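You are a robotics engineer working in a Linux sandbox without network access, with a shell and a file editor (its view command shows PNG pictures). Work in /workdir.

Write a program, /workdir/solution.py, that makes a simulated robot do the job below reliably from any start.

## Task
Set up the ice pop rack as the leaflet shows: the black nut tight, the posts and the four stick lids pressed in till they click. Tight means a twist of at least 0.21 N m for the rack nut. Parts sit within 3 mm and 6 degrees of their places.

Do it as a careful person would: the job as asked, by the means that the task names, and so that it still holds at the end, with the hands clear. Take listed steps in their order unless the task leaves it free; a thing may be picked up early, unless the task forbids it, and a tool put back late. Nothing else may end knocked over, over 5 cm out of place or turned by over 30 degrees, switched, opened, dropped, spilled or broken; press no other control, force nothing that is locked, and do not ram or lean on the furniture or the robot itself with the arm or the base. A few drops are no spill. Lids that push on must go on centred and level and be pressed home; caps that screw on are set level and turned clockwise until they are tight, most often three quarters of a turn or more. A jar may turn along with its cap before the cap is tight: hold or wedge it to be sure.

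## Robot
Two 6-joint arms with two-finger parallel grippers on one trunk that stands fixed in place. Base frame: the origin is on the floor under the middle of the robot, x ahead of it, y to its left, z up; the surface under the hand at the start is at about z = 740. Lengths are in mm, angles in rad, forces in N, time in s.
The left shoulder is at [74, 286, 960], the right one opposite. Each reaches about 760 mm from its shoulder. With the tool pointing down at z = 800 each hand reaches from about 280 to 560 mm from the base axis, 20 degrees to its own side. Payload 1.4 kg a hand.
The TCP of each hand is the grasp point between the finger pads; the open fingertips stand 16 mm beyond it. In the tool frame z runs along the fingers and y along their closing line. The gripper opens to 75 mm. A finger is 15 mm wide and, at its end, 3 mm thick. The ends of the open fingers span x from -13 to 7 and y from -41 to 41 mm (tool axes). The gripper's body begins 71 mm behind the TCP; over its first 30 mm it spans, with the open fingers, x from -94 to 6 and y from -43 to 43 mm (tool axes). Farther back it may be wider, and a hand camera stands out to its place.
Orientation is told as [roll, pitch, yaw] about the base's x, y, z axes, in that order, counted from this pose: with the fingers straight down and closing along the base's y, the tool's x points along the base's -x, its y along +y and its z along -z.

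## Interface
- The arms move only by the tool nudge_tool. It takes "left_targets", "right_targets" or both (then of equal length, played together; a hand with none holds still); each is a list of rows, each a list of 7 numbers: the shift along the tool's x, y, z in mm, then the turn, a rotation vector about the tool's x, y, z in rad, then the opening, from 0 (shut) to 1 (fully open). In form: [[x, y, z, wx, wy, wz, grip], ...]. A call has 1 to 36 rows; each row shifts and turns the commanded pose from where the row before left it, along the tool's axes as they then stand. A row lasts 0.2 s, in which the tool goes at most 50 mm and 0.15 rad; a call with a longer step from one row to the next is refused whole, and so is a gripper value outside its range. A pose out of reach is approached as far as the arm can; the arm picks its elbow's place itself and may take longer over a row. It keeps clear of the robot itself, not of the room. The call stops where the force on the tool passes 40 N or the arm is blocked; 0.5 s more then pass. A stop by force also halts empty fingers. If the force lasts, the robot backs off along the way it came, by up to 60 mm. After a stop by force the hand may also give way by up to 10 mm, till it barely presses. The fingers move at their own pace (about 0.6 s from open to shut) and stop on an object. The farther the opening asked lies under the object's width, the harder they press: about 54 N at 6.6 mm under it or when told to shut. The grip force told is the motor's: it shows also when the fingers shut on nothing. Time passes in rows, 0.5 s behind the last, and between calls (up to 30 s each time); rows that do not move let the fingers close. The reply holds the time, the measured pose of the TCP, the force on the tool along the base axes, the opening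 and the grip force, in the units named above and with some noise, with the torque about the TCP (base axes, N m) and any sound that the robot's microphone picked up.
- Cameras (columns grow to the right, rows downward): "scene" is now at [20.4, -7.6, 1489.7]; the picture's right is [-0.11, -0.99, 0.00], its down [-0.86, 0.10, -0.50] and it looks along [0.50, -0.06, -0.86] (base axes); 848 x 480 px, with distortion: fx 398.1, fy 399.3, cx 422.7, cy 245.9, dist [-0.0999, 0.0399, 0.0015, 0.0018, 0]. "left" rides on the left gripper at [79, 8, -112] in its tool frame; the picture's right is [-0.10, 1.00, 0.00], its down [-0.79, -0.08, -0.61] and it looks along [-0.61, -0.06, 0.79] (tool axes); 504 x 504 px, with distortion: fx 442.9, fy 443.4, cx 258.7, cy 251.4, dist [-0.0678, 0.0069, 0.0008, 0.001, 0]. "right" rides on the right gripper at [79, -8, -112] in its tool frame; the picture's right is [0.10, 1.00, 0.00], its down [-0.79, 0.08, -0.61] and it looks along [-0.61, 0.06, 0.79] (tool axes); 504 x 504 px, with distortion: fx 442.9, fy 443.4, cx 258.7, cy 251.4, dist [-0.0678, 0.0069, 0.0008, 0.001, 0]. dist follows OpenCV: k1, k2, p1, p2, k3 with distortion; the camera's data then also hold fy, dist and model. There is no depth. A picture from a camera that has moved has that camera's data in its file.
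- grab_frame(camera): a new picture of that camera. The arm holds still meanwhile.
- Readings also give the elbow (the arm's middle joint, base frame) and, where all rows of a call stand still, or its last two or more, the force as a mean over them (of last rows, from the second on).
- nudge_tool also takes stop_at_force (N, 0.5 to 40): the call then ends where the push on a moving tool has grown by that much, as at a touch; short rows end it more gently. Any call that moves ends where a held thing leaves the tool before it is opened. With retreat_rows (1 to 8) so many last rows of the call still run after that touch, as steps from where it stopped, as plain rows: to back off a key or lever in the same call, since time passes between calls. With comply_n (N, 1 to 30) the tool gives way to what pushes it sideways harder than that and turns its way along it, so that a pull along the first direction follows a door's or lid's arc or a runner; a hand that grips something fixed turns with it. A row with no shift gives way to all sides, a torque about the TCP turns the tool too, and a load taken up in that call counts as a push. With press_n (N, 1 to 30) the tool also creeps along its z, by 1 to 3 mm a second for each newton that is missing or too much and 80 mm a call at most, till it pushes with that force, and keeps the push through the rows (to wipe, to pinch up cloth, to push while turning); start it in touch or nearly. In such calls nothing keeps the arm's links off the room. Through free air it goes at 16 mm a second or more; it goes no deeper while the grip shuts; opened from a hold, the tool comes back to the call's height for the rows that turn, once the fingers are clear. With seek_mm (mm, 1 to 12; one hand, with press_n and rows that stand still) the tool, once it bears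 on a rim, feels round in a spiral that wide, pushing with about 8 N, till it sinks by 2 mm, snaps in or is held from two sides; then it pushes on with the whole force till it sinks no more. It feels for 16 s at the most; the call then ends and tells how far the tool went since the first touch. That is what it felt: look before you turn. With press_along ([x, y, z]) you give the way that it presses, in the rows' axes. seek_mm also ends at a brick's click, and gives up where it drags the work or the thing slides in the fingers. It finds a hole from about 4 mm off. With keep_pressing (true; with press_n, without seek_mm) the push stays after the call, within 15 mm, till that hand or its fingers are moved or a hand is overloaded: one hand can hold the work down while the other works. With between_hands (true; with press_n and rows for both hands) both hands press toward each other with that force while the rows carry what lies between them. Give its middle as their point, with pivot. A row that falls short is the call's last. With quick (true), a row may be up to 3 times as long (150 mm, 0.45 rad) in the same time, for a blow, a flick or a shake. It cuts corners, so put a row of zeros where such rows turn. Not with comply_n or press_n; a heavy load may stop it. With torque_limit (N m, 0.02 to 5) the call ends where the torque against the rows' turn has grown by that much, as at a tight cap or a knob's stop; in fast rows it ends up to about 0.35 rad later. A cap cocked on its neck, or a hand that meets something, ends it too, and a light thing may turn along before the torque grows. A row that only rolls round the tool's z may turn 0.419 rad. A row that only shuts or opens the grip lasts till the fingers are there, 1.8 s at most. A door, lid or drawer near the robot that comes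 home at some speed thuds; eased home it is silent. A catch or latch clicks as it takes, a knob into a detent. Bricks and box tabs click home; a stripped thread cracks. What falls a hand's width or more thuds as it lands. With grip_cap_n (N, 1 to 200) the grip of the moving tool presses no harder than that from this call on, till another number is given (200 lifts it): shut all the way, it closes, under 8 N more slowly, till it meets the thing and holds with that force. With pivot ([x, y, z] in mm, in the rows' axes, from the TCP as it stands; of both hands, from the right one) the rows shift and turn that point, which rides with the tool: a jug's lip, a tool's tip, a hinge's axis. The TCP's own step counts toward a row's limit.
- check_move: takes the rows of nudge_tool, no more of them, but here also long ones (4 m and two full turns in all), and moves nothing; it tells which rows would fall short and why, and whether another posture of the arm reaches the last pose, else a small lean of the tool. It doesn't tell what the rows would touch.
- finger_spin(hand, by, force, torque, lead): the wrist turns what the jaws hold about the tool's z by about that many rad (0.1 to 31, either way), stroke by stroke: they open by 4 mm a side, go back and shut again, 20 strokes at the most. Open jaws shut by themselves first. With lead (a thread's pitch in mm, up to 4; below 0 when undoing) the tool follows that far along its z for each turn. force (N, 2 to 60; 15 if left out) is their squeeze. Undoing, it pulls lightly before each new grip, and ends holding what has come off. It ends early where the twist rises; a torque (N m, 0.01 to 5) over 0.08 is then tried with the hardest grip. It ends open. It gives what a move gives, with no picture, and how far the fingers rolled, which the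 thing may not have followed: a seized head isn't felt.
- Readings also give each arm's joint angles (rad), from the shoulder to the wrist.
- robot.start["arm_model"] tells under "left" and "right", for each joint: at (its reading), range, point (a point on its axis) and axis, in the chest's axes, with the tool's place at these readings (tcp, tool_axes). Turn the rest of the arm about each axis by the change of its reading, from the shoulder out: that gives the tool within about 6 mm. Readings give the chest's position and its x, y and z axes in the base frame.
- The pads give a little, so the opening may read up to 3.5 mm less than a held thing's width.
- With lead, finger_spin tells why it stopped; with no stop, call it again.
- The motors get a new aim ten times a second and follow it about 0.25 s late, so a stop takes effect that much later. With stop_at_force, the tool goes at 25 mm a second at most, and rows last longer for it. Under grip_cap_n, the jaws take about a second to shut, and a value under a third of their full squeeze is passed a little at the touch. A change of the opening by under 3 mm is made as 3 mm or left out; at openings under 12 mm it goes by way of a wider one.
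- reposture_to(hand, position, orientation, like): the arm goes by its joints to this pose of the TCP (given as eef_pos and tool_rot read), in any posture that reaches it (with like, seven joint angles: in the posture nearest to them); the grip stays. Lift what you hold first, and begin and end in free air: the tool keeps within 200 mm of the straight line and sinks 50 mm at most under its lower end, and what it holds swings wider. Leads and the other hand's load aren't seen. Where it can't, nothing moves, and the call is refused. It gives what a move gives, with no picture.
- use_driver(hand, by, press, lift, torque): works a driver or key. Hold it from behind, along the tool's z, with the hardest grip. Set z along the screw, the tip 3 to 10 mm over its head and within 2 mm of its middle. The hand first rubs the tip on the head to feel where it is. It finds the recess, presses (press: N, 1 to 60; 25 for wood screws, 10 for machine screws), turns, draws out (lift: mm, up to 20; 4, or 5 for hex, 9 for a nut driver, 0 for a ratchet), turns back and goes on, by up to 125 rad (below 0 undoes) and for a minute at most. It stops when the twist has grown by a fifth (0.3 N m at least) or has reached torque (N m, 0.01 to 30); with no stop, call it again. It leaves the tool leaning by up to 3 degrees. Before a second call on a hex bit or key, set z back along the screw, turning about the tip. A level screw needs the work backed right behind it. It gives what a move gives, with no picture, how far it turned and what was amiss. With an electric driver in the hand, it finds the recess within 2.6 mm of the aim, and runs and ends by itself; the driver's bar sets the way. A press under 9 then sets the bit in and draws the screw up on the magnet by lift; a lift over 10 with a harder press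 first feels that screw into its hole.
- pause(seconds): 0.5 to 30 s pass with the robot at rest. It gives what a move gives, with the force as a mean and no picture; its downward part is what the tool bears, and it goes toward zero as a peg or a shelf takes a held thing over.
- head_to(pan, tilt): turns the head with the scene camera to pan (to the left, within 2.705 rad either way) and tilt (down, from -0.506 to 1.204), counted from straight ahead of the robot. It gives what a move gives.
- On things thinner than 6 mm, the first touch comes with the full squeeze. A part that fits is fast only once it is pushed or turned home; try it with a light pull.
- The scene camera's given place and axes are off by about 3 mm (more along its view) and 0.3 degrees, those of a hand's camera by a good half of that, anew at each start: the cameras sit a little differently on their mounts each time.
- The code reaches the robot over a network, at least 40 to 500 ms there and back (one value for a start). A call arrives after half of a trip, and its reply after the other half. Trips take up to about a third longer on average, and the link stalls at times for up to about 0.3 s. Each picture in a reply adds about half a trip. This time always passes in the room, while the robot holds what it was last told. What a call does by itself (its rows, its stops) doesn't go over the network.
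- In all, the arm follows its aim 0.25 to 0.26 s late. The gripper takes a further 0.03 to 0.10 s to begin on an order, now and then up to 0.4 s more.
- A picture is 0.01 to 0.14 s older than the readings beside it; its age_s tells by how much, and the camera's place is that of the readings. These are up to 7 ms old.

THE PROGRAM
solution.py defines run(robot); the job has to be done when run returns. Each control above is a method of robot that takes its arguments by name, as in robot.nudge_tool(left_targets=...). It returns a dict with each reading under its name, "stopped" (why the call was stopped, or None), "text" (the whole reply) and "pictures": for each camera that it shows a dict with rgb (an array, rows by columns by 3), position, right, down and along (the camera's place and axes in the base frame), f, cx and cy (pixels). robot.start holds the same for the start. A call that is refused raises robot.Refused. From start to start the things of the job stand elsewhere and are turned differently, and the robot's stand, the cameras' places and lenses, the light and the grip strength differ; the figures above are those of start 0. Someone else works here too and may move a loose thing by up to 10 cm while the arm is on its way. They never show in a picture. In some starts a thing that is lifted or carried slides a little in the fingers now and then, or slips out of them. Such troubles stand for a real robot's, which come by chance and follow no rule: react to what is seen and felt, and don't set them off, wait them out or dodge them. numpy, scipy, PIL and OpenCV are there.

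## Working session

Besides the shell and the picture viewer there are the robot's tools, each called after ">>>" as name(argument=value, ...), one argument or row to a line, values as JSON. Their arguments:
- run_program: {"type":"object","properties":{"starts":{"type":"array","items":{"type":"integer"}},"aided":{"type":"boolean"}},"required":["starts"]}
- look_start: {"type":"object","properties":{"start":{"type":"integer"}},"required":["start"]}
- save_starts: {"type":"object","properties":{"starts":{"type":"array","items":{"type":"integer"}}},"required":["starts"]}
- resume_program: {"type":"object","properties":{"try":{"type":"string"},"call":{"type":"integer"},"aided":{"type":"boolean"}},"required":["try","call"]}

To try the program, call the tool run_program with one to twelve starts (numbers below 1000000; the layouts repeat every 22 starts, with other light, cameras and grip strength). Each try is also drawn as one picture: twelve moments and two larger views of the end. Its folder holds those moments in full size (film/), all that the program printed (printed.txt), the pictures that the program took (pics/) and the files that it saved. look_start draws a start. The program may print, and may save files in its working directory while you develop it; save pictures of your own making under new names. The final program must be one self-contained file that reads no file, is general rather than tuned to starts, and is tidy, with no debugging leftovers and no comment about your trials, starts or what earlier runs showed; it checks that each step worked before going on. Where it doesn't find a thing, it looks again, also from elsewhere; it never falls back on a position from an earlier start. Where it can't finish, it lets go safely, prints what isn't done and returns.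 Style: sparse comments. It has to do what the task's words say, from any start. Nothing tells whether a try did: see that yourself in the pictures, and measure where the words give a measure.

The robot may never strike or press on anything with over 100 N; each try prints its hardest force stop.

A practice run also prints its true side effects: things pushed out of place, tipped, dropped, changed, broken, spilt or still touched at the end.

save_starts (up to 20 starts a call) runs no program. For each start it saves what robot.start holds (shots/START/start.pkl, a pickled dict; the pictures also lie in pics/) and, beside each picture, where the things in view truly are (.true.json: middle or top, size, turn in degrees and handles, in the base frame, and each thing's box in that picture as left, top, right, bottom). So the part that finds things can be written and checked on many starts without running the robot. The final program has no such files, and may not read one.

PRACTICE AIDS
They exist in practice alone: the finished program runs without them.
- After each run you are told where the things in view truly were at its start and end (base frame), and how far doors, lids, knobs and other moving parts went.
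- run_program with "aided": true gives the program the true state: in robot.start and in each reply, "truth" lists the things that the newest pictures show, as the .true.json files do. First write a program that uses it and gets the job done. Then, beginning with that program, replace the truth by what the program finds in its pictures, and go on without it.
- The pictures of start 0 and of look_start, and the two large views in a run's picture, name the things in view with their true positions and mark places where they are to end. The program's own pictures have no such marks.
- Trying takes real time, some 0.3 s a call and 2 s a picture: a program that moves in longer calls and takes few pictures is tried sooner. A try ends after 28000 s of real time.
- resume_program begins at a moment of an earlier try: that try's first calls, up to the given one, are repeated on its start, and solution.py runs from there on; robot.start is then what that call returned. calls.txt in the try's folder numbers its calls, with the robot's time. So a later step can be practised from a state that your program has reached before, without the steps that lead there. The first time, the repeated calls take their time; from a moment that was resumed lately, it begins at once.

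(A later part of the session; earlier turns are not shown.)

```bash
cd /workdir; cat src/g_plan.py; cat src/d_space.py
```

```text
# ---------------------------------------------------------------- planning

APPROACH, HOVER = 60.0, 10.0

# Where the jaws may close on a part: turn of the closing line, width, height on the part's axis,
# how far the fingertips reach past that, and a cost.
ALONG, ACROSS = 0.0, np.pi / 2
GRIPS = {
    "post": [(ALONG, 17.6, 48, 8, 0), (ALONG, 17.6, 60, 8, 0), (ALONG, 17.6, 70, 8, 0.4)]
    + [(ALONG, 17.6, height, 4, 1) for height in (25, 60)],
    "nut": [(ALONG, 29, 15, 8, 0), (ALONG, 29, 16, 4, 1), (ALONG, 29, 10, 6, 1.5)],
    "round mold": [(ALONG, 40, 83, 8, 0), (ALONG, 40, 84, 4, 1.5), (ALONG, 30.3, 50, 6, 1), (ALONG, 27, 20, 6, 1.5)],
    "flat mold": [(ALONG, 47.4, 83, 8, 0), (ACROSS, 30, 83, 8, 0), (ALONG, 47.4, 84, 4, 1.5), (ACROSS, 30, 84, 4, 1.5),
                  (ALONG, 37.6, 50, 5, 1), (ACROSS, 20.5, 50, 8, 1),
                  (ALONG, 35.3, 20, 4, 1.5), (ACROSS, 17.8, 20, 8, 1.5)],
    "round lid": [(ALONG, 14, height, 5, 0) for height in (24, 32, 41)]
    + [(ALONG, 6.2, -22, 8, 1), (ALONG, 6.2, -36, 4, 2)],
    "flat lid": [(ACROSS, 8, height, 5, 0) for height in (24, 32, 41)]
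    + [(ALONG, 17.8, height, 5, 0.7) for height in (24, 32, 41)]
    + [(ALONG, 10, -22, 8, 1), (ALONG, 10, -36, 4, 2), (ACROSS, 3, -24, 8, 2)],
}
END_ON = {"post": 5, "round mold": 1.5, "flat mold": 1.5}  # the cost of seeing a part only from its end
# Crooked ways of coming at a part, which the closing jaws then turn into line.
SKEWS = about(PAD, twist(np.transpose(lattice([0], [0], [0], [0, -0.42, 0.42], [0], [0, -0.42, 0.42]))))

Grasps = namedtuple("Grasps", "poses widths costs")


class Berth(namedtuple("Berth", "host local gates stall cost")):
    """A pose in which a part may be let go: on a host thing, or on the table."""

    @property
    def pose(self):
        return self.host.pose @ self.local if self.host else self.local

    @property
    def hover(self):
        return self.gates[0] + HOVER + 6

    def holds(self, thing):
        """Whether the part is in this berth, if only loosely."""
        x, y, z = apply(inv(self.pose), thing.middle()) - thing.shape.middle
        return np.hypot(x, y) < 9 and z < self.gates[0] - 2 and lean(inv(self.pose) @ thing.place()) < rad(20)


def seat_berth(rack, kind, x, cost=0.0):
    seat = SEATS[kind]
    return Berth(rack, shift(x, 0, seat.z + seat.drop), seat.gates, seat.stall, cost)


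FINISHED = rack_shape([(kind, x) for kind, seat in SEATS.items() for x in seat.xs])


def symmetries(kind):
    count = 24 if is_round(kind) else 2
    return spin(Z, np.arange(count) * 2 * np.pi / count)


def pinch(turn, height, pitch, past):
    """The tool's pose in a part's frame when the fingertips reach so far past a point on the part's axis."""
    return spin(Z, turn) @ shift(z=height) @ spin(Y, pitch) @ DOWN @ shift(z=past - FINGER[0, 0])


def plate_grasps():
    """Through its holes, at its end, or across its width; a shallow grip stays above its underside."""
    lengthwise, crosswise = (-ACROSS, ACROSS), (0, np.pi)
    for x, width, turns, shallow, cost in ((80, 23, lengthwise, False, 0), (135.3, 41.5, lengthwise, False, 1.5),
                                           (40, 56, crosswise, False, 2), (120, 56, crosswise, False, 3),
                                           (80, 23, lengthwise, True, 4)):
        for turn in turns:
            for pitch in 0.145 * np.arange(-6, 7):
                past = 1.5 - 8 * abs(np.sin(pitch)) if shallow else 5
                costs = np.r_[cost + abs(abs(pitch) - 0.4), np.full(len(SKEWS) - 1, np.inf)]
                yield shift(x=x) @ pinch(turn, 2.5, pitch, past), width, costs


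def part_grasps(kind):
    shape = SHAPES[kind]
    for turn, width, height, past, cost in GRIPS[kind]:
        others = np.array([not b.z0 < height < b.z1 for b in shape.blocks if not b.hole])
        jaws = [carry(shift(z=-np.arange(0.0, 50, 12)), hand_balls(width + play)).reshape(-1, 4) for play in (14, 26)]
        for pitch in rad(np.arange(-150, 151, 10)):
            pose = pinch(turn, height, pitch, past)
            closed = shape.clearance(carry(pose, hand_balls(width)))[others]
            if closed.min() > 0.8 and shape.clearance(carry(pose, jaws[0])).min() > 2:
                crooked = np.where(shape.clearance(carry(pose @ SKEWS[1:], jaws[1])).min(-1) > 2, 14, np.inf)
                end_on = abs(unit(apply(pose, CAMERA) - shape.middle)[Z]) > np.cos(rad(18))
                yield pose, width, cost + 0.5 * min(pitch**2, 3) + end_on * END_ON.get(kind, 0) + np.r_[0, crooked]


@cache
def grasps(kind):
    """The ways to hold a part, each in all its symmetric forms and with a cost for each skew."""
    poses, widths, costs = map(np.array, zip(*(plate_grasps() if kind == "plate" else part_grasps(kind))))
    return Grasps(symmetries(kind) @ poses[:, None], widths, costs)


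def leverage(kind, grasp):
    """The cost of pressing a part home with the soft wrist standing off its axis."""
    return (kind in CLICKING) * (norm(apply(grasp, WRIST - [0, 0, WRIST_DROP])[..., :2], axis=-1) / 70) ** 2


def rate(arm, space, tools, width, lift, play=7.0, reserve=1):
    """What it costs to come to these tool poses with the jaws play mm wider than width, and to lift from them.

    With reserve, some room is kept for a part that will not lie in the hand quite as planned.
    """
    costs = np.full(len(tools), np.inf)
    lifts = shift(z=lift + np.zeros(len(tools)))
    q = arm.rough_joints(np.array([tools, tools @ shift(z=-APPROACH), lifts @ tools]))
    room = slack(q).min(0)
    hands = (np.vstack([hand_balls(width + play) - [0, 0, back, 0] for back in (0, 12, 32)]),
             hand_balls(OPEN) + [0, 0, 0, 3], hand_balls(width))
    usable = np.nonzero(room > 0.035 * (1 + reserve))[0]
    for k in np.array_split(usable, len(usable) // 400 + 1) if len(usable) else ():
        balls = np.concatenate([arm.balls(joints[k], hand) for joints, hand in zip(q, hands)], 1)
        for margin, cost in ((1.5 * reserve - 1, 2.5), (3, 0.6), (6, 0.0)):
            free = space.gap(balls, margin) > min(margin, 3)
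            k, balls = k[free], balls[free]
            costs[k] = cost + 5 * np.maximum(0.3 - room[k], 0) + 0.25 * np.maximum(14 - off_platform(balls), 0)
    return costs


def free_spots(world, space, radius):
    x, y = lattice(np.arange(max(world.rack.middle()[X] - 130, 250), world.rack.middle()[X] + 220, 45),
                   world.rack.middle()[Y] + np.arange(-600, 601, 45))
    points = np.c_[x, y, np.full(len(x), TABLE)]
    centres = np.vstack([ring(r) for r in np.arange(radius - 20, 0, -35)] + [[0, 0]])
    disc = np.c_[centres, np.full(centres.shape, (21, 20))]
    return points[space.gap(carry(shift(*points.T), disc), 5) > 0]


class Plan:
    """The cheapest way to take a part to a berth, regrasping it on the way if need be."""

    def __init__(self, world, thing, taboo, finished=False):
        self.world, self.thing, self.taboo = world, thing, taboo
        self.space, self.grasps = world.space([thing], FINISHED if finished else None), grasps(thing.kind)
        start, lift = thing.grounded()[None], np.array([self.lift()])
        self.picks = np.array([self.table(start, lift, 0.65, skew)[0] for skew in range(len(SKEWS))])
        self.cost = np.inf

    def solve(self, goal, spare=(), aside=False):
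        """With aside, the part is only to be put out of the way, where it can be fetched later."""
        self.berths, self.aside = [goal], aside
        if np.isinf(self.picks.min()):
            return self
        self.tables = self.berth_tables([goal]) + leverage(self.thing.kind, self.grasps.poses[:, 0])
        self.untried = [lambda: list(spare), self.stands, self.beds]
        if aside:
            self.space = self.world.space([self.thing], FINISHED)
        for enough in (6, 12, 0):
            self.widen()
            total = self.picks + self.onward()[..., None]
            self.cost = total.min()
            if self.cost < enough:
                break
        k, a, c, s = np.unravel_index(total.argmin(), total.shape)
        self.arm, self.grasp, self.width = self.world.arms[a], self.grasps.poses[c, s], self.grasps.widths[c]
        self.skew = int(k)
        return self

    def widen(self):
        """Takes in the next sort of berths, and reckons the cost of going on from each berth."""
        more = self.untried.pop(0)()
        self.berths += more
        self.tables = np.concatenate([self.tables, self.berth_tables(more)])
        costs = np.array([berth.cost for berth in self.berths])
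        self.to_go = np.r_[0, np.full(len(costs) - 1, np.inf)]
        for _ in range(4):
            self.to_go[1:] = ((self.tables + self.onward()).min((1, 2)) + costs)[1:]
        if self.aside:
            on_rack = [berth.host is self.world.rack for berth in self.berths]
            self.to_go = np.where(on_rack, np.inf, np.minimum(self.to_go, costs + 20) / 2)

    def onward(self):
        """The cost of getting to the goal, by the arm and the grasp that hold the part."""
        return (self.tables + self.to_go[:, None, None]).min(0)

    def tool(self):
        return self.thing.grounded() @ self.grasp @ SKEWS[self.skew]

    def lift(self):
        """How far the part has to rise to come free."""
        if "lid" in self.thing.kind and lean(self.thing.pose) < 0.5:
            return 57 + HOVER
        return 76 + HOVER if self.thing.middle()[Z] > TABLE + 56 and "mold" in self.thing.kind else 25.0

    def table(self, poses, lifts, slant, skew=0):
        """Costs by pose, arm, grasp and symmetric form; slant limits how far the closing line dips."""
        forms, own = self.grasps.poses @ SKEWS[skew], self.grasps.costs[:, skew] / 2
        dips = np.einsum("nk,cskj->ncsj", np.float32(poses[:, Z, :3]), np.float32(forms[..., :3, Y:3]))
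        fair = (np.abs(dips[..., 0]) < slant) & (dips[..., 1] < 0.2) & np.isfinite(own)[:, None]
        costs = np.full((len(poses), 2, *fair.shape[1:]), np.inf, np.float32)
        for a, arm in enumerate(self.world.arms):
            near = norm(poses[:, :3, 3] - shoulder(arm.side), axis=1) < 850
            for width in set(self.grasps.widths):
                n, c, s = np.nonzero(fair & near[:, None, None] & (self.grasps.widths == width)[:, None])
                if len(n):
                    costs[n, a, c, s] = (self.rate(arm, poses[n] @ forms[c, s], width + 12 * (skew > 0), lifts[n])
                                         + own[c] + 2 * np.abs(dips[n, c, s, 0]))
        return costs

    def rate(self, arm, tools, width, lift, reserve=1):
        costs = rate(arm, self.space, tools, width, lift, reserve=reserve)
        for failed_arm, failed in self.taboo:
            distance, angle = apart(failed, tools)
            costs += (failed_arm is arm) * 2.5 * np.exp(-(distance / 30) ** 2 - (angle / 0.3) ** 2)
        return costs

    def berth_tables(self, berths):
        poses = np.array([berth.pose for berth in berths]).reshape(-1, 4, 4)
        return self.table(poses, np.array([berth.hover + 4 for berth in berths]), 0.1).min(-1)

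    def table_berths(self, rest, turns, radius, cost):
        kind, spots = self.thing.kind, free_spots(self.world, self.space, radius)
        spots = spots[::len(spots) // 30 + 1]
        costs = cost + self.world.brink(spots) + lean(rest) * is_round(kind)
        if self.aside:
            costs += np.maximum(200 - norm(spots - self.thing.middle(), axis=1), 0) / 25
        rest = shift(*apply(rest, self.thing.shape.middle) * [-1, -1, 0]) @ rest
        return [Berth(None, shift(*spot) @ spin(Z, turn) @ rest, (5,), 7, cost)
                for spot, cost in zip(spots, costs) for turn in headings(kind, rest, turns)]

    def stands(self):
        """Berths that leave the part upright."""
        kind, world = self.thing.kind, self.world
        if kind in ("nut", "round mold", "flat mold"):
            return self.table_berths(np.eye(4), 8, 45, 3)
        berths = [Berth(host, local, (depth,), 4, 3.5 + world.brink((host.pose @ local)[:3, 3]))
                  for host, local, depth in world.holders(kind)]
        return [berth for berth in berths if not world.in_the_way(self.thing.shape, berth.pose, self.thing)]

    def beds(self):
        """Berths that leave the part lying; a nut that is upside down rocks the last bit of the way by itself."""
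        kind = self.thing.kind
        if kind == "plate":
            return []
        rest = max((rest for rest in rests(kind) if lean(rest) < 2.6), key=lambda rest: lean(rest) + abs(rest[Z, X]))
        if kind == "nut" and lean(self.thing.place()) > 2.6:
            rest = on_plane(kind, spin(Y, rad(15)) @ rest)
        return self.table_berths(rest, 12, 62, 4.5)

    def berth_for(self):
        """The best berth for the part as the arm really holds it, turned to suit; and whether it is the goal."""
        thing, forms = self.thing, symmetries(self.thing.kind)
        usable = np.nonzero(np.isfinite(self.to_go))[0]
        tools = np.array([self.berths[k].pose for k in usable])[:, None] @ forms @ inv(thing.pose)
        lifts = np.repeat([self.berths[k].hover for k in usable], len(forms))
        costs = self.rate(self.arm, tools.reshape(-1, 4, 4), self.width, lifts, 0).reshape(len(usable), -1)
        travel = norm(self.arm.rough_joints(tools) - self.arm.q, axis=-1)
        costs += np.where(np.abs(tools[..., Z, Y]) < 0.3, 0.2 * travel, np.inf)
        costs += np.where(usable, self.to_go[usable], leverage(thing.kind, inv(thing.pose)))[:, None]
        if np.isinf(costs.min()) and self.untried:
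            self.widen()
            return self.berth_for()
        if np.isinf(costs.min()):
            raise Setback(f"there is no place for the {thing.kind} as it is held")
        k, s = np.unravel_index(costs.argmin(), costs.shape)
        berth = self.berths[usable[k]]
        return berth._replace(local=berth.local @ forms[s]), usable[k] == 0
# ---------------------------------------------------------------- free space

CELL = 2.5
CORNER = np.array([-120.0, -880.0])
GRID = (440, 704)
CELLS = np.stack(np.meshgrid(*[np.arange(n) * CELL + c for n, c in zip(GRID, CORNER)], indexing="ij"), -1)
PLATFORM = np.array([164.0, 460.0, 858.0])
GROWTH = [cv2.getStructuringElement(shape, (3, 3)) for shape in (cv2.MORPH_RECT, cv2.MORPH_CROSS)]


def cell_of(points):
    index = ((points[..., :2] - CORNER) / CELL + 0.5).astype(np.int32)
    return np.clip(index[..., 0], 0, GRID[0] - 1), np.clip(index[..., 1], 0, GRID[1] - 1)


def robot_heights():
    x, y = CELLS[..., X], CELLS[..., Y]
    heights = np.full(GRID, TABLE, np.float32)
    heights[(x < PLATFORM[X]) & (np.abs(y) < PLATFORM[Y])] = PLATFORM[Z]
    heights[np.hypot(x - 60, np.abs(y) - 300) < 55] = 1010
    heights[np.hypot(x + 30, y) < 70] = 1600
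    return heights


def off_platform(balls):
    """How far balls keep from the platform that the arms stand on."""
    return (norm(np.maximum(np.abs(balls[..., :3]) - PLATFORM, 0), axis=-1) - balls[..., 3]).min(-1)


def blind_heights():
    """What to keep clear of before anything has been seen."""
    return np.maximum(robot_heights(), np.float32(np.where(CELLS[..., X] > 600, 1030, 880 * (CELLS[..., X] > 170))))


def stamp(heights, shape, pose):
    """Raises the height map to the top of a shape."""
    pieces = apply(pose, shape.slices.reshape(-1, 3)).reshape(shape.slices.shape)
    layer = np.zeros(GRID, np.float32)
    for piece in pieces[np.argsort(pieces[..., Z].max(1))]:
        hull = cv2.convexHull(np.int32((piece[:, 1::-1] - CORNER[::-1]) / CELL * 16))
        cv2.fillConvexPoly(layer, hull, float(piece[:, Z].max()), shift=4)
    return np.maximum(heights, layer)


class Space:
    """A height map of the obstacles, grown sideways in steps of one cell."""

    def __init__(self, heights):
        levels = [np.int16(np.round(heights * 10))]
        for k in range(26):
            levels.append(cv2.dilate(levels[-1], GROWTH[k % 2]))
        self.levels = np.array(levels)

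    def gap(self, balls, margin):
        """The least height of the balls over whatever lies within margin of them."""
        level = np.minimum((balls[..., 3] + margin) / CELL + 0.3, len(self.levels) - 1).astype(np.int32)
        return (balls[..., Z] - balls[..., 3] - self.levels[(level, *cell_of(balls))] / 10).min(-1)

    def floor(self, points):
        """The height of the table, or of the board on it, under points."""
        return np.minimum(self.levels[0][cell_of(points)] / 10, TABLE + BOARD)

    def in_sight(self, points, eyes):
        rise = np.array([12.0, 25, 40, 60, 80, 105, 130])[:, None]
        rays = (eyes - points)[..., None, :]
        steps = points[..., None, :] + rays * rise / np.maximum(rays[..., Z:], 150)
        return (steps[..., Z] * 10 > self.levels[0][cell_of(steps)]).all(-1)

    def route(self, arm, goal, hand, rng):
        """Postures that lead the arm to goal, clear of the obstacles; None if there are none."""
        ends = np.array([arm.q, goal])
        nodes = list(ends)
        for q in ends:
            tool = arm.frames(q)[6]
            inward = unit((shoulder(arm.side) - tool[:3, 3]) * [1, 1, 0])
            high = np.array([q[0], 0.1, 1.45, 0.9, np.pi / 2, q[5]])
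            nodes += [q + share * (high - q) for share in (0.25, 0.5, 1)]
            nodes += [arm.rough_joints(shift(*inward * pull + [0, 0, up]) @ tool)
                      for up, pull in ((35, 0), (80, 0), (80, 50), (140, 30))]
        for margin, extra in ((14, 0), (14, 14), (7, 14)):
            nodes += [ends[rng.integers(2)] + rng.normal(0, 0.3, 6) for _ in range(extra)]
            usable = [q for q in nodes[2:] if slack(q) > 0.05 and self.gap(arm.balls(q, hand), margin) > margin]
            route = self.cheapest(arm, nodes[:2] + usable, hand, margin)
            if route:
                return route
        return None

    def cheapest(self, arm, nodes, hand, margin):
        ends = arm.balls(np.array(nodes[:2]), hand)
        tight = np.minimum(self.gap(ends[:, :, None], 0), 0) - 0.5

        def free(a, b):
            balls = arm.balls(between(a, b, 0.025), hand)
            moved_by = norm(balls[:, None, :, :3] - ends[..., :3], axis=-1)
            needed = np.minimum((0.25 * moved_by - 2).min(1), margin)
            least = (0.25 * moved_by - 2 + tight).min(1)
            return (self.gap(balls[:, :, None], np.maximum(needed, 0)[..., None]) > np.minimum(least, margin)).all()

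        def cost(a, b):
            return norm((nodes[a] - nodes[b]) * [1.5, 1.2, 1, 0.8, 0.8, 0.6]) + 0.15

        queue, settled = [(0.0, 0.0, (0,))], set()
        while queue:
            _, spent, path = heapq.heappop(queue)
            at = path[-1]
            if at in settled or (len(path) > 1 and not free(nodes[path[-2]], nodes[at])):
                continue
            if at == 1:
                return [nodes[k] for k in path[1:]]
            settled.add(at)
            for k in set(range(len(nodes))) - settled:
                total = spent + cost(at, k)
                heapq.heappush(queue, (total + (cost(k, 1) if k != 1 else 0), total, path + (k,)))
        return None
```

```bash
cd /workdir; cat src/c_arm.py; ls runs | tail -30; ls runs/026_start100; cat dev/tail.py
```

```text
# ---------------------------------------------------------------- arms

OPEN = 75.0
PARKED = np.array([-0.9, -0.1, 1.9, 1.2, np.pi / 2, 0.0])

# How an arm truly differs from its readings: its mount, joint zeros, sag under weight, the camera's
# mount, and a remainder that holds only near the posture of the last picture.
MOUNT, ZEROS, SAG, LENS, LOCAL = slice(0, 6), slice(6, 12), slice(12, 16), slice(16, 22), slice(22, 28)
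ERROR_MEAN = np.r_[0, 0, 0, 0, -0.012, 0, np.zeros(6), 0.0007, 0.002, 0.009, 0.016, 0, 0, -1, np.zeros(9)]
ERROR_SPREAD = np.r_[11, 8, 8, rad([0.4, 0.5, 0.4]), rad([0.7, 0.7, 0.7, 3.2, 3.2, 3.2]), 0.0005, 0.002, 0.005, 0.008,
                     1.2, 1.2, 1.2, rad([0.2] * 3), 0.7, 0.7, 0.7, rad([0.16] * 3)]
JOINT_GIVE = rad([0.13, 0.13, 0.13, 3.5, 3.5, 3.5])  # per N m


def camera_pose(picture):
    u, _, v = np.linalg.svd(np.c_[picture["right"], picture["down"], picture["along"]])
    pose = shift(*picture["position"])
    pose[:3, :3] = u @ v
    return pose


def straight(a, b):
    """Closely spaced poses from a to b."""
    v = untwist(inv(a) @ b)
    return a @ twist(np.linspace(0, 1, int(max(norm(v[:3]) / 2, norm(v[3:]) / 0.006)) + 25)[:, None] * v)


def paced(poses, step):
    """Picks rows from closely spaced poses: at most step mm apart, easing in and out."""
    distance, angle = apart(poses[:-1], poses[1:])
    effort = np.r_[0, np.cumsum(np.maximum(distance, angle * 330))] / step
    if effort[-1] < 0.5:
        return poses[-1:]
    shares = np.cumsum([0.5] + [1] * int(np.ceil(max(effort[-1] - 1.4, 0))) + [0.6, 0.3])
    return poses[np.minimum(np.searchsorted(effort, effort[-1] * shares / shares[-1] - 1e-9), len(poses) - 1)]


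def between(a, b, step):
    return np.linspace(a, b, int(np.abs(b - a).max() / step) + 2)


class Arm:
    def __init__(self, robot, name):
        self.robot, self.name, self.side = robot, name, 1 if name == "left" else -1
        self.slot = np.arange(len(ERROR_MEAN)) + (name == "right") * len(ERROR_MEAN)
        self.heard, self.held_width = "", 0.0
        self.held = self.grasp = self.taken = None
        self.read(robot.start)
        self.command, self.opening = self.pose, OPEN
        self.lead = self.free_lead = np.zeros(6)
        self.lens = robot.start["pictures"][name]
        self.lens_mount, self.lens_offsets = inv(self.pose) @ camera_pose(self.lens), [np.zeros(6)]
        self.error, self.anchor = ERROR_MEAN.copy(), self.q

    def read(self, reply):
        self.pose = shift(*reply[self.name + "_eef_pos"])
        self.pose[:3, :3] = Rotation.from_euler("xyz", reply[self.name + "_tool_rot"]).as_matrix() @ DOWN[:3, :3]
        self.q = solve(self.side, self.pose)
        self.force = np.array(reply[self.name + "_ft_force"], float)
        self.torque = np.array(reply[self.name + "_torque"], float)
        self.width = reply[self.name + "_grip_width"]
        text = reply.get("text", "")
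        self.stopped = bool(reply.get("stopped")) or "out of reach" in text
        self.cornered = "would meet the robot's body" in text
        self.heard += " ".join(line for line in text.split("\n") if line.startswith("heard"))

    def picture(self):
        """Takes a picture; its camera's place also tells where the arm has come to rest."""
        picture = self.robot.grab_frame(camera=self.name)["pictures"][self.name]
        camera = camera_pose(picture)
        self.lens_offsets.append(untwist(inv(self.pose @ self.lens_mount) @ camera))
        self.pose = camera @ inv(self.lens_mount @ twist(np.mean(self.lens_offsets, 0)))
        self.q = solve(self.side, self.pose)
        return picture

    def mount(self):
        return about(shoulder(self.side), twist(self.error[MOUNT]))

    def sag(self, q):
        return np.r_[0, self.error[SAG], 0] * gravity_torques(self.side, q)

    def frames(self, q):
        return self.mount() @ chain(self.side, q + self.error[ZEROS])

    def nearness(self, q):
        return np.exp(-norm(q - self.anchor) / 0.8)

    def local(self, q):
        return self.lens_mount @ twist(self.nearness(q) * self.error[LOCAL]) @ inv(self.lens_mount)

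    def tool(self, q=None):
        """The true pose of the tool at the joint readings q."""
        q = self.q if q is None else q
        return self.frames(q + self.sag(q))[6] @ self.local(q)

    def eye(self):
        """The camera's pose in the tool's frame."""
        return self.lens_mount @ twist(self.error[LENS])

    def sensitivity(self, q, point):
        """How each of the errors shifts and turns a point that rides with the camera."""
        def turning(centres, axes):
            return np.c_[np.cross(axes, point - centres), axes].T

        def floating(pose):
            return np.c_[np.r_[pose[:3, :3], np.zeros((3, 3))], turning(pose[:3, 3], pose[:3, :3].T)]

        joints, camera = turning(*joint_lines(self.side, self.frames(q))), floating(self.tool(q) @ self.eye())
        sagging = (joints * gravity_torques(self.side, q))[:, 1:5]
        return np.c_[floating(shift(*shoulder(self.side))), joints, sagging, camera, camera]

    def rough_joints(self, tools):
        return solve(self.side, inv(self.mount()) @ tools) - self.error[ZEROS]

    def joints(self, tool):
        """The joint readings at which the tool truly has this pose."""
        q = self.rough_joints(tool)
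        for _ in range(2):
            q = self.rough_joints(tool @ inv(self.local(q))) - self.sag(q)
        return q

    def reaches(self, tool):
        return slack(self.joints(tool)) > 0

    def balls(self, q, hand):
        """Balls round the forearm and wrist, and those of hand (given in the tool's frame)."""
        frames = self.frames(q)
        parts = [carry(frames[..., k, :, :], np.array([[*at, r]])) for k, at, r in ARM_BALLS]
        camera = (88, 8 * self.side, -122, 17)
        return np.concatenate(parts + [carry(frames[..., 6, :, :], np.vstack([camera, hand]))], -2)

    def hand(self, sway=0.0):
        """Balls round the hand and what it holds, which may turn in the jaws by so many rad."""
        balls = hand_balls(max(self.width, self.opening))
        if not self.held:
            return balls
        load = carry(self.held.pose, self.held.shape.balls)
        load[:, 3] += sway * np.maximum(norm(load[:, :3] - PAD, axis=1) - 40, 0)
        return np.vstack([balls, load])

    def shut(self):
        return self.width < 0.8

    def holding(self):
        """Whether the jaws still stand as they did on taking the part."""
        return self.held and not self.shut() and abs(self.width - self.held_width) < 5

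    def squared(self, pose):
        """A held part's pose, keeping only the slide and the turn that the shut jaws allow."""
        off = untwist(shift(*-PAD) @ pose @ self.grasp @ shift(*PAD))
        return about(PAD, twist(off * [1, 0, 1, 0, 1, 0])) @ inv(self.grasp)

    def clicked(self):
        return "snap" in self.heard

    def play(self, poses, **options):
        """Commands these poses, one to a row, within the joints' ranges. False if the move was stopped."""
        poses = chain(self.side, np.clip(solve(self.side, np.array(poses)), LOW + 0.005, HIGH - 0.005))[:, 6]
        for first in range(0, len(poses), 36):
            goals = poses[first:first + 36]
            steps = untwist(inv(np.array([self.command, *goals[:-1]])) @ goals)
            rows = [[*step, self.opening / OPEN] for step in steps.tolist()]
            try:
                self.read(self.robot.nudge_tool(**{self.name + "_targets": rows}, **options))
            except self.robot.Refused as refusal:
                raise Setback(f"a move was refused: {refusal}") from None
            self.command = self.pose if self.stopped else goals[-1]
            if self.stopped:
                return False
        return True

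    def travel(self, route):
        """Goes through free air by way of these postures."""
        legs = [chain(self.side, between(a, b, 0.004))[:, 6] for a, b in zip([self.q, *route], route)]
        fading = np.linspace(1, 0, len(legs[0]))[:, None] * untwist(inv(legs[0][0]) @ self.command)
        goal, legs[0] = legs[-1][-1], legs[0] @ twist(fading)
        self.play([pose for leg in legs for pose in paced(leg, 42)])
        miss = apart(self.pose, goal)[0]
        if miss > (14 if self.held else 8):
            self.command = self.pose
        self.settle()
        self.free_lead = self.lead
        if self.stopped or miss > 30:
            raise Setback(f"the {self.name} arm was stopped on its way")

    def settle(self):
        """Notes how far the command has to lead the tool in free air."""
        self.lead = solve(self.side, self.command) - self.q

    def command_for(self, tool):
        return chain(self.side, self.joints(tool) + self.lead)[6]

    def follow(self, tools, **options):
        return self.play([self.command_for(tool) for tool in tools], **options)

    def slide(self, tool, step=20, **options):
        """Leads the command straight to a true pose, whatever holds the tool back."""
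        return self.play(paced(straight(self.command, self.command_for(tool)), step), **options)

    def near(self, tool, step, within):
        """Goes straight to a true pose and corrects until it is about that close; False if it cannot."""
        if not self.reaches(tool):
            return False
        for _ in range(4):
            distance, angle = apart(self.tool(), tool)
            if distance + 90 * angle < within:
                break
            self.settle()
            if not self.slide(tool, step) or apart(self.command, chain(self.side, self.q + self.free_lead)[6])[0] > 7:
                self.lead = self.free_lead
                self.relax()
                return False
        self.settle()
        return True

    def reach(self, tool, step, within):
        if not self.near(tool, step, within):
            raise Setback(f"the {self.name} arm is held back")

    def relax(self):
        """Takes back the push of a tool that is in touch."""
        self.play(paced(straight(self.command, chain(self.side, self.q + self.lead)[6]), 8))

    def wiggle(self):
        """How far the tool follows a gentle wiggle of 12 mm."""
        middle, ends = shift(z=1) @ self.command, []
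        for side in (6, -6, 0):
            self.play(paced(straight(self.command, middle @ shift(y=side)), 4))
            ends.append(self.tool())
        return apart(*ends[:2])[0]

    def grip(self, opening, force=200):
        self.opening = float(np.clip(opening, 0, OPEN))
        self.play([self.command], grip_cap_n=force)

    def yielding(self, q, force):
        """How far the joints give when the tool pushes with this force."""
        frames = chain(self.side, q)
        points, axes = joint_lines(self.side, frames)
        return JOINT_GIVE * (np.cross(frames[..., 6:, :3, 3] - points, force) * axes).sum(-1) / 1000


021_start38
021_start40
021_start44
021_start45
021_start46
021_start49
021_start57
022_start0
023_start69
023_start70
023_start72
023_start74
023_start76
023_start77
023_start78
023_start81
023_start83
023_start85
024_start76
025_start76
026_start100
026_start101
026_start102
026_start103
026_start104
026_start105
026_start106
026_start107
026_start20
026_start21
calls.txt
film
film.png
pics
printed.txt
solution.py


# ================= development only =================
import os, pickle, time, traceback
np.set_printoptions(suppress=True, linewidth=200, precision=1)
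_S = dict(calls=0, t=0.0, looks=0, depth=0)
_F = open("log.txt", "w", buffering=1)
def L(*a): print("%3d %5.1f" % (_S["calls"], _S["t"]), "  " * _S["depth"], *a, file=_F)
def _name(a):
    if isinstance(a, Thing): return "%s%s l%.0f" % (a.kind, a.middle(), np.degrees(lean(a.place())))
    if isinstance(a, Arm): return a.name
    if isinstance(a, Plan): return "%s %s w%.0f pitch%.0f skew%d cost%.1f" % (_name(a.thing), a.arm.name, a.width, np.degrees(np.arccos(-a.grasp[2, 2])), a.skew, a.cost)
    if isinstance(a, Berth): return "%s%s l%.0f" % (a.host.kind if a.host else "table", a.pose[:3, 3], np.degrees(lean(a.pose)))
    if isinstance(a, np.ndarray): return str(a.shape)
    return str(a)[:40]
def _wrap(cls, name):
    f = getattr(cls, name)
    def g(self, *a, **k):
        L("%s.%s" % (cls.__name__[0], name), *map(_name, a)); _S["depth"] += 1
        try: return f(self, *a, **k)
        except Setback as e:
            if not hasattr(e, "told"): e.told = 1; L("!! SETBACK", e)
            raise
        finally: _S["depth"] -= 1
    setattr(cls, name, g)
for _n in "survey scan pick put lower press set_down let_go screw tighten install make_room check".split(): _wrap(Job, _n)
_wrap(World, "lose")
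class _Robot:
    def __init__(s, r): s.r, s.start, s.Refused = r, r.start, r.Refused
    def __getattr__(s, n):
        def call(**k):
            _S["calls"] += 1; r = getattr(s.r, n)(**k); _S["t"] = r.get("time", _S["t"]); _S["reply"] = r
            if "truth" in r: _S["truth"] = r["truth"]
            return r
        return call
_play = Arm.play
def play(self, poses, **o):
    self.heard, old = "", self.heard; ok = _play(self, poses, **o)
    t = self.tool(); d = untwist(self.command @ inv(self.pose))[3:]
    L("-", self.name[0], len(poses), "at", t[:3, 3], "lag", self.command[:3, 3] - self.pose[:3, 3], np.degrees(d), "F", self.force, "Tz %.2f w %.1f" % (self.torque[2], self.width),
      *(["held", self.held.place()[:3, 3]] if self.held else []), *(["%s=%s" % (k[:6], v) for k, v in o.items()]), self.heard, (_S["reply"].get("stopped") or "")[:150], *[l[:150] for l in _S["reply"]["text"].split("\n") if "out of reach" in l])
    self.heard = old + self.heard
    return ok
Arm.play = play
_look, _regain = World.look, World.regain
def regain(self, view, thing, old):
    p = thing.middle(); r = _regain(self, view, thing, old)
    if r: L("  regained", thing.kind, thing.middle() - p, "was %.2f" % old.score)
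    else: _S["bad"].append("%s %.2f/%.2f" % (thing.kind, old.score, old.share))
    return r
def look(self, arm):
    t0 = time.process_time(); _S["bad"] = []; before = {t: inv(arm.tool()) @ t.place() for t in self.things}
    os.makedirs("lk", exist_ok=True)
    pickle.dump(dict(arms=[{k: getattr(a, k) for k in _ARM + ["grasp", "taken"] if k != "lens"} for a in self.arms], cov=np.float32(self.covariance), seated=self.seated, lost=self.lost,
                     things=[(t.kind, t.pose, t.slot, t.holder and t.holder.name) for t in self.things]), open("lk/look_%04d.pkl" % (_S["calls"] + 1), "wb"))
    v = _look(self, arm); _S["looks"] += 1; im = np.array(_S["reply"]["pictures"][arm.name]["rgb"])[:400].copy()
    for t in self.things:
        if t.holder in (None, arm):
            o, _ = v.outline(t.shape, t.place(), self.in_front(v, t.shape, t.place(), t), 150)
            for p in v.pixels(apply(t.place(), o.points)): cv2.circle(im, tuple(np.int32(p * 8)), 5, (255, 0, 0) if t in v.used else (0, 0, 255), -1, cv2.LINE_AA, 3)
    os.makedirs("ov", exist_ok=True); cv2.putText(im, str(_S["calls"]), (5, 392), 0, 0.8, (255, 255, 0), 2)
    cv2.imwrite("ov/%04d.jpg" % _S["calls"], im[..., ::-1], [cv2.IMWRITE_JPEG_QUALITY, 88])
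    L("look %.1fs" % (time.process_time() - t0), *["%s %.2f d%.1f;" % (t.kind, s, norm(apply(before[t], t.shape.middle) - apply(inv(arm.tool()), t.middle()))) for t, s in v.used.items()], *(["BAD", *_S["bad"]] if _S["bad"] else []))
    return v
World.look, World.regain = look, regain
_track, _identify = World.track, World.identify
def track(self, view, thing):
    old = thing.pose
    try: _track(self, view, thing)
    finally:
        d = untwist(shift(*-PAD) @ thing.pose @ inv(old) @ shift(*PAD))
        if norm(d[:3]) > 2.5 or norm(d[3:]) > 0.05: L("  tracked", d[:3], np.degrees(d[3:]))
def identify(self, kind, *a):
    r = _identify(self, kind, *a)
    if r and self.scenery.min() < 741 and _S["calls"] > 30: L("  identified", _name(self.things[-1]), self.things[-1].pose[:3, 2] * 100)
    return r
World.track, World.identify = track, identify
_ARM = "error anchor command lead free_lead opening lens lens_mount lens_offsets held_width".split()
def _save(job):
    w = job.world
    pickle.dump(dict(arms=[{k: getattr(a, k) for k in _ARM} for a in w.arms], cov=w.covariance, scenery=np.float16(w.scenery - 740), seated=w.seated, lost=w.lost,
                     things=[(t.kind, t.pose, t.slot) for t in w.things]), open("state_%04d.pkl" % _S["calls"], "wb"))
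    L("STATE", [(k, x) for k, x in w.seated][-1:], "cpu %.0f" % time.process_time())
def _load(robot, path):
    st = pickle.load(open(path, "rb")); robot.start = {**robot.start, "pictures": {n: a["lens"] for n, a in zip(("left", "right"), st["arms"])}}
    job = Job(robot); w = job.world
    for a, d in zip(w.arms, st["arms"]): a.__dict__.update(d)
    w.covariance, w.scenery, w.seated, w.lost = st["cov"], np.float32(st["scenery"]) + 740, st["seated"], st["lost"]
    w.things = [Thing(k, p, s) for k, p, s in st["things"]]; w.rack.shape = rack_shape(w.seated)
    return job
_install, _survey = Job.install, Job.survey
def install(self, kind):
    _install(self, kind); _save(self)
def survey(self):
    _survey(self)
    for t in self.world.things: L("found", _name(t))
    _save(self)
Job.install, Job.survey = install, survey
_run = run
def run(robot):
    robot = _Robot(robot)
    try:
        if RESUME:
            _S["calls"] = int(RESUME[-8:-4]); job = _load(robot, RESUME)
            try: resumed(job)
            except Setback as e: print("Not done", e)
            job.persist(job.park)
        else: _run(robot)
    except Exception:
        L(traceback.format_exc()); print(traceback.format_exc()[-200:])
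    L("END cpu %.0f looks %d rss %d" % (time.process_time(), _S["looks"], __import__("resource").getrusage(0).ru_maxrss / 1024))
def resumed(job):
    job.persist(job.make_room) if not job.world.seated else 0
    for kind in SEATS:
        for _ in job.world.open_seats(kind): job.persist(job.install, kind)
RESUME = None
```

```bash
cd /workdir; head -5 runs/026_start100/calls.txt; wc -l runs/026_start1*/calls.txt runs/026_start2*/calls.txt; awk '{print}' runs/026_start100/calls.txt | awk 'NR>0' | grep -n "" | sed -n '1,3p'; cat dev/pm.py; ls runs/026_start100/pics | head; ls runs/026_start100/pics | wc -l
```

```text
1 2.8 s nudge_tool
2 6.7 s nudge_tool
3 7.0 s grab_frame
4 10.4 s nudge_tool
5 10.7 s grab_frame
   736 runs/026_start100/calls.txt
   592 runs/026_start101/calls.txt
   679 runs/026_start102/calls.txt
   995 runs/026_start103/calls.txt
   578 runs/026_start104/calls.txt
   692 runs/026_start105/calls.txt
   578 runs/026_start106/calls.txt
   560 runs/026_start107/calls.txt
   599 runs/026_start20/calls.txt
   552 runs/026_start21/calls.txt
  6561 total
1:1 2.8 s nudge_tool
2:2 6.7 s nudge_tool
3:3 7.0 s grab_frame
"montage of a clean run's own pictures: python pm.py RUN:first:last[:step] ..."
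import sys, glob, os, cv2, numpy as np
ims = []
for spec in sys.argv[1:]:
    run, *r = spec.split(':'); r = [int(x) if x else None for x in r]
    files = sorted((f for f in glob.glob(f'/workdir/runs/{run}/pics/*.png') if '/000_' not in f), key=lambda f: int(os.path.basename(f).split('_')[0]))
    calls = [l.split() for l in open(f'/workdir/runs/{run}/calls.txt') if 'grab_frame' in l]
    for k in list(range(len(files)))[slice(*r)]:
        im = cv2.imread(files[k])[:390][::-1, ::-1].copy()
        cv2.putText(im, '%s #%d c%s %ss' % (run[9:], k, calls[k][0], calls[k][1][:-2]), (5, 22), 0, .75, (0, 255, 255), 2); ims.append(im)
cols = 3 if len(ims) <= 6 else 4 if len(ims) <= 16 else 6
while len(ims) % cols: ims.append(0 * ims[0])
m = np.vstack([np.hstack(ims[i:i + cols]) for i in range(0, len(ims), cols)])
k = min(1, 1600 / m.shape[1]); cv2.imwrite('/tmp/m.png', cv2.resize(m, None, fx=k, fy=k, interpolation=cv2.INTER_AREA))
000_left.json
000_left.png
000_right.json
000_right.png
000_scene.json
000_scene.png
004_left.json
004_left.png
006_left.json
006_left.png
230
```

```bash
cd /workdir; grep grab_frame runs/026_start100/calls.txt | awk '{print NR-1, $0}' | awk '$3>860 && $3<1060'; cd dev; python pm.py 026_start100:72:96
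```

```text
69 422 862.9 s grab_frame
70 428 871.5 s grab_frame
71 433 878.8 s grab_frame
72 453 903.2 s grab_frame
73 478 956.5 s grab_frame
74 480 969.0 s grab_frame
75 488 979.9 s grab_frame
76 490 988.2 s grab_frame
77 492 990.4 s grab_frame
78 502 1009.2 s grab_frame
79 510 1020.6 s grab_frame
80 512 1025.3 s grab_frame
81 517 1032.9 s grab_frame
82 529 1053.7 s grab_frame
```

```bash
cd /workdir; sed -n '425,530p' runs/026_start100/calls.txt | awk '{printf "%s:%s%s ", $1,$2,($4=="grab_frame"?"(P)":"")}'; cd dev; python pm.py 026_start100:68:84
```

```text
425:866.9 426:868.7 427:871.2 428:871.5(P) 429:873.8 430:875.5 431:877.6 432:878.5 433:878.8(P) 434:881.1 435:882.1 436:883.9 437:884.8 438:886.2 439:888.1 440:889.0 441:890.4 442:891.4 443:892.4 444:893.3 445:894.8 446:895.7 447:897.0 448:898.0 449:898.9 450:899.9 451:901.6 452:903.0 453:903.2(P) 454:911.9 455:914.0 456:916.0 457:918.3 458:919.2 459:921.2 460:923.1 461:925.4 462:926.3 463:928.2 464:929.8 465:932.1 466:933.0 467:934.8 468:936.6 469:938.6 470:939.5 471:941.3 472:943.1 473:945.5 474:946.5 475:947.4 476:948.8 477:956.2 478:956.5(P) 479:968.8 480:969.0(P) 481:970.7 482:972.1 483:974.0 484:975.0 485:976.9 486:978.1 487:979.6 488:979.9(P) 489:988.0 490:988.2(P) 491:990.2 492:990.4(P) 493:992.6 494:993.5 495:994.5 496:996.2 497:999.2 498:1000.1 499:1001.2 500:1003.2 501:1009.0 502:1009.2(P) 503:1010.7 504:1012.0 505:1014.0 506:1014.9 507:1016.9 508:1018.0 509:1020.4 510:1020.6(P) 511:1025.1 512:1025.3(P) 513:1027.7 514:1028.6 515:1030.2 516:1032.7 517:1032.9(P) 518:1035.1 519:1036.6 520:1038.0 521:1039.3 522:1040.7 523:1042.2 524:1044.0 525:1045.3 526:1046.5 527:1048.4 528:1053.5 529:1053.7(P) 530:1055.3 
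```

View /tmp/m.png

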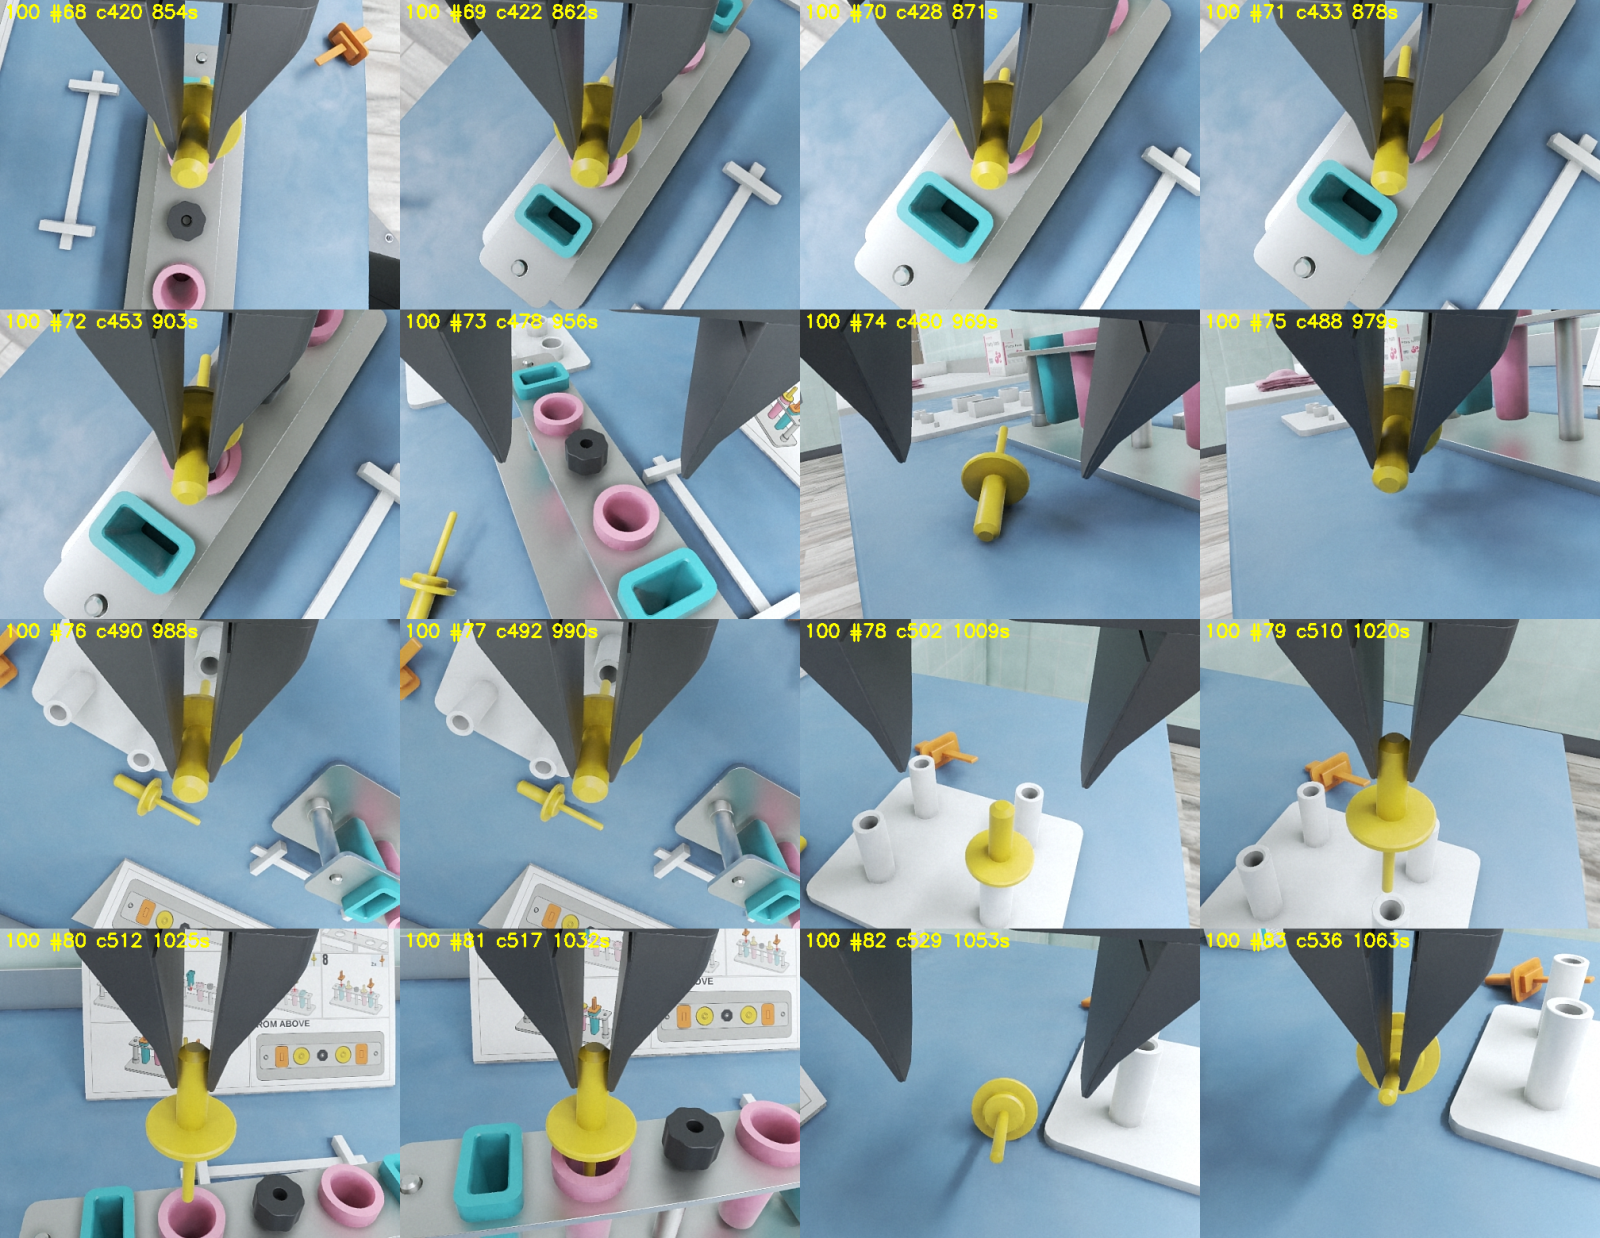

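```bash
cd /workdir; grep -c grab_frame runs/026_start103/calls.txt; cd dev; python pm.py 026_start103:12:160:4
```

```text
136
```

View /tmp/m.png

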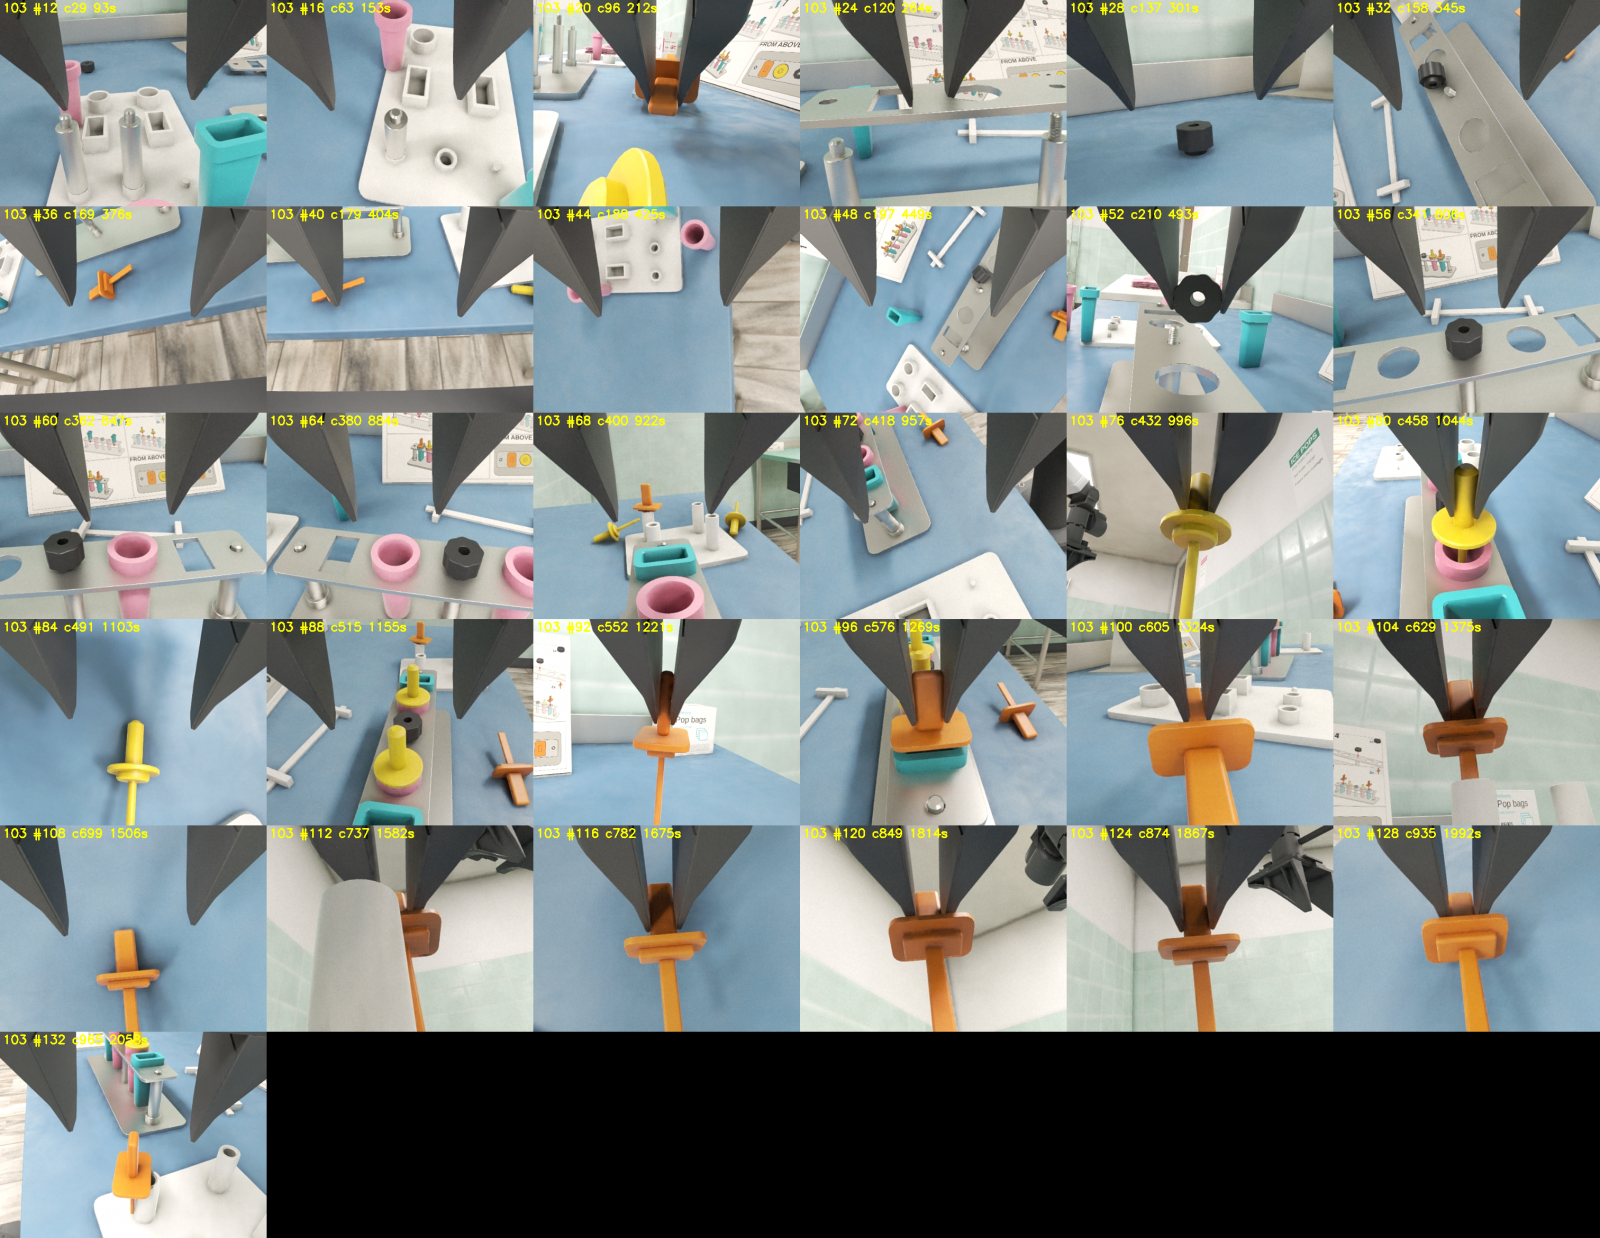

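```bash
cd /workdir/dev; python pm.py 026_start103:101:117; cp /tmp/m.png /tmp/m1.png; python pm.py 026_start103:117:133; cp /tmp/m.png /tmp/m2.png
```

```text
(no output)
```

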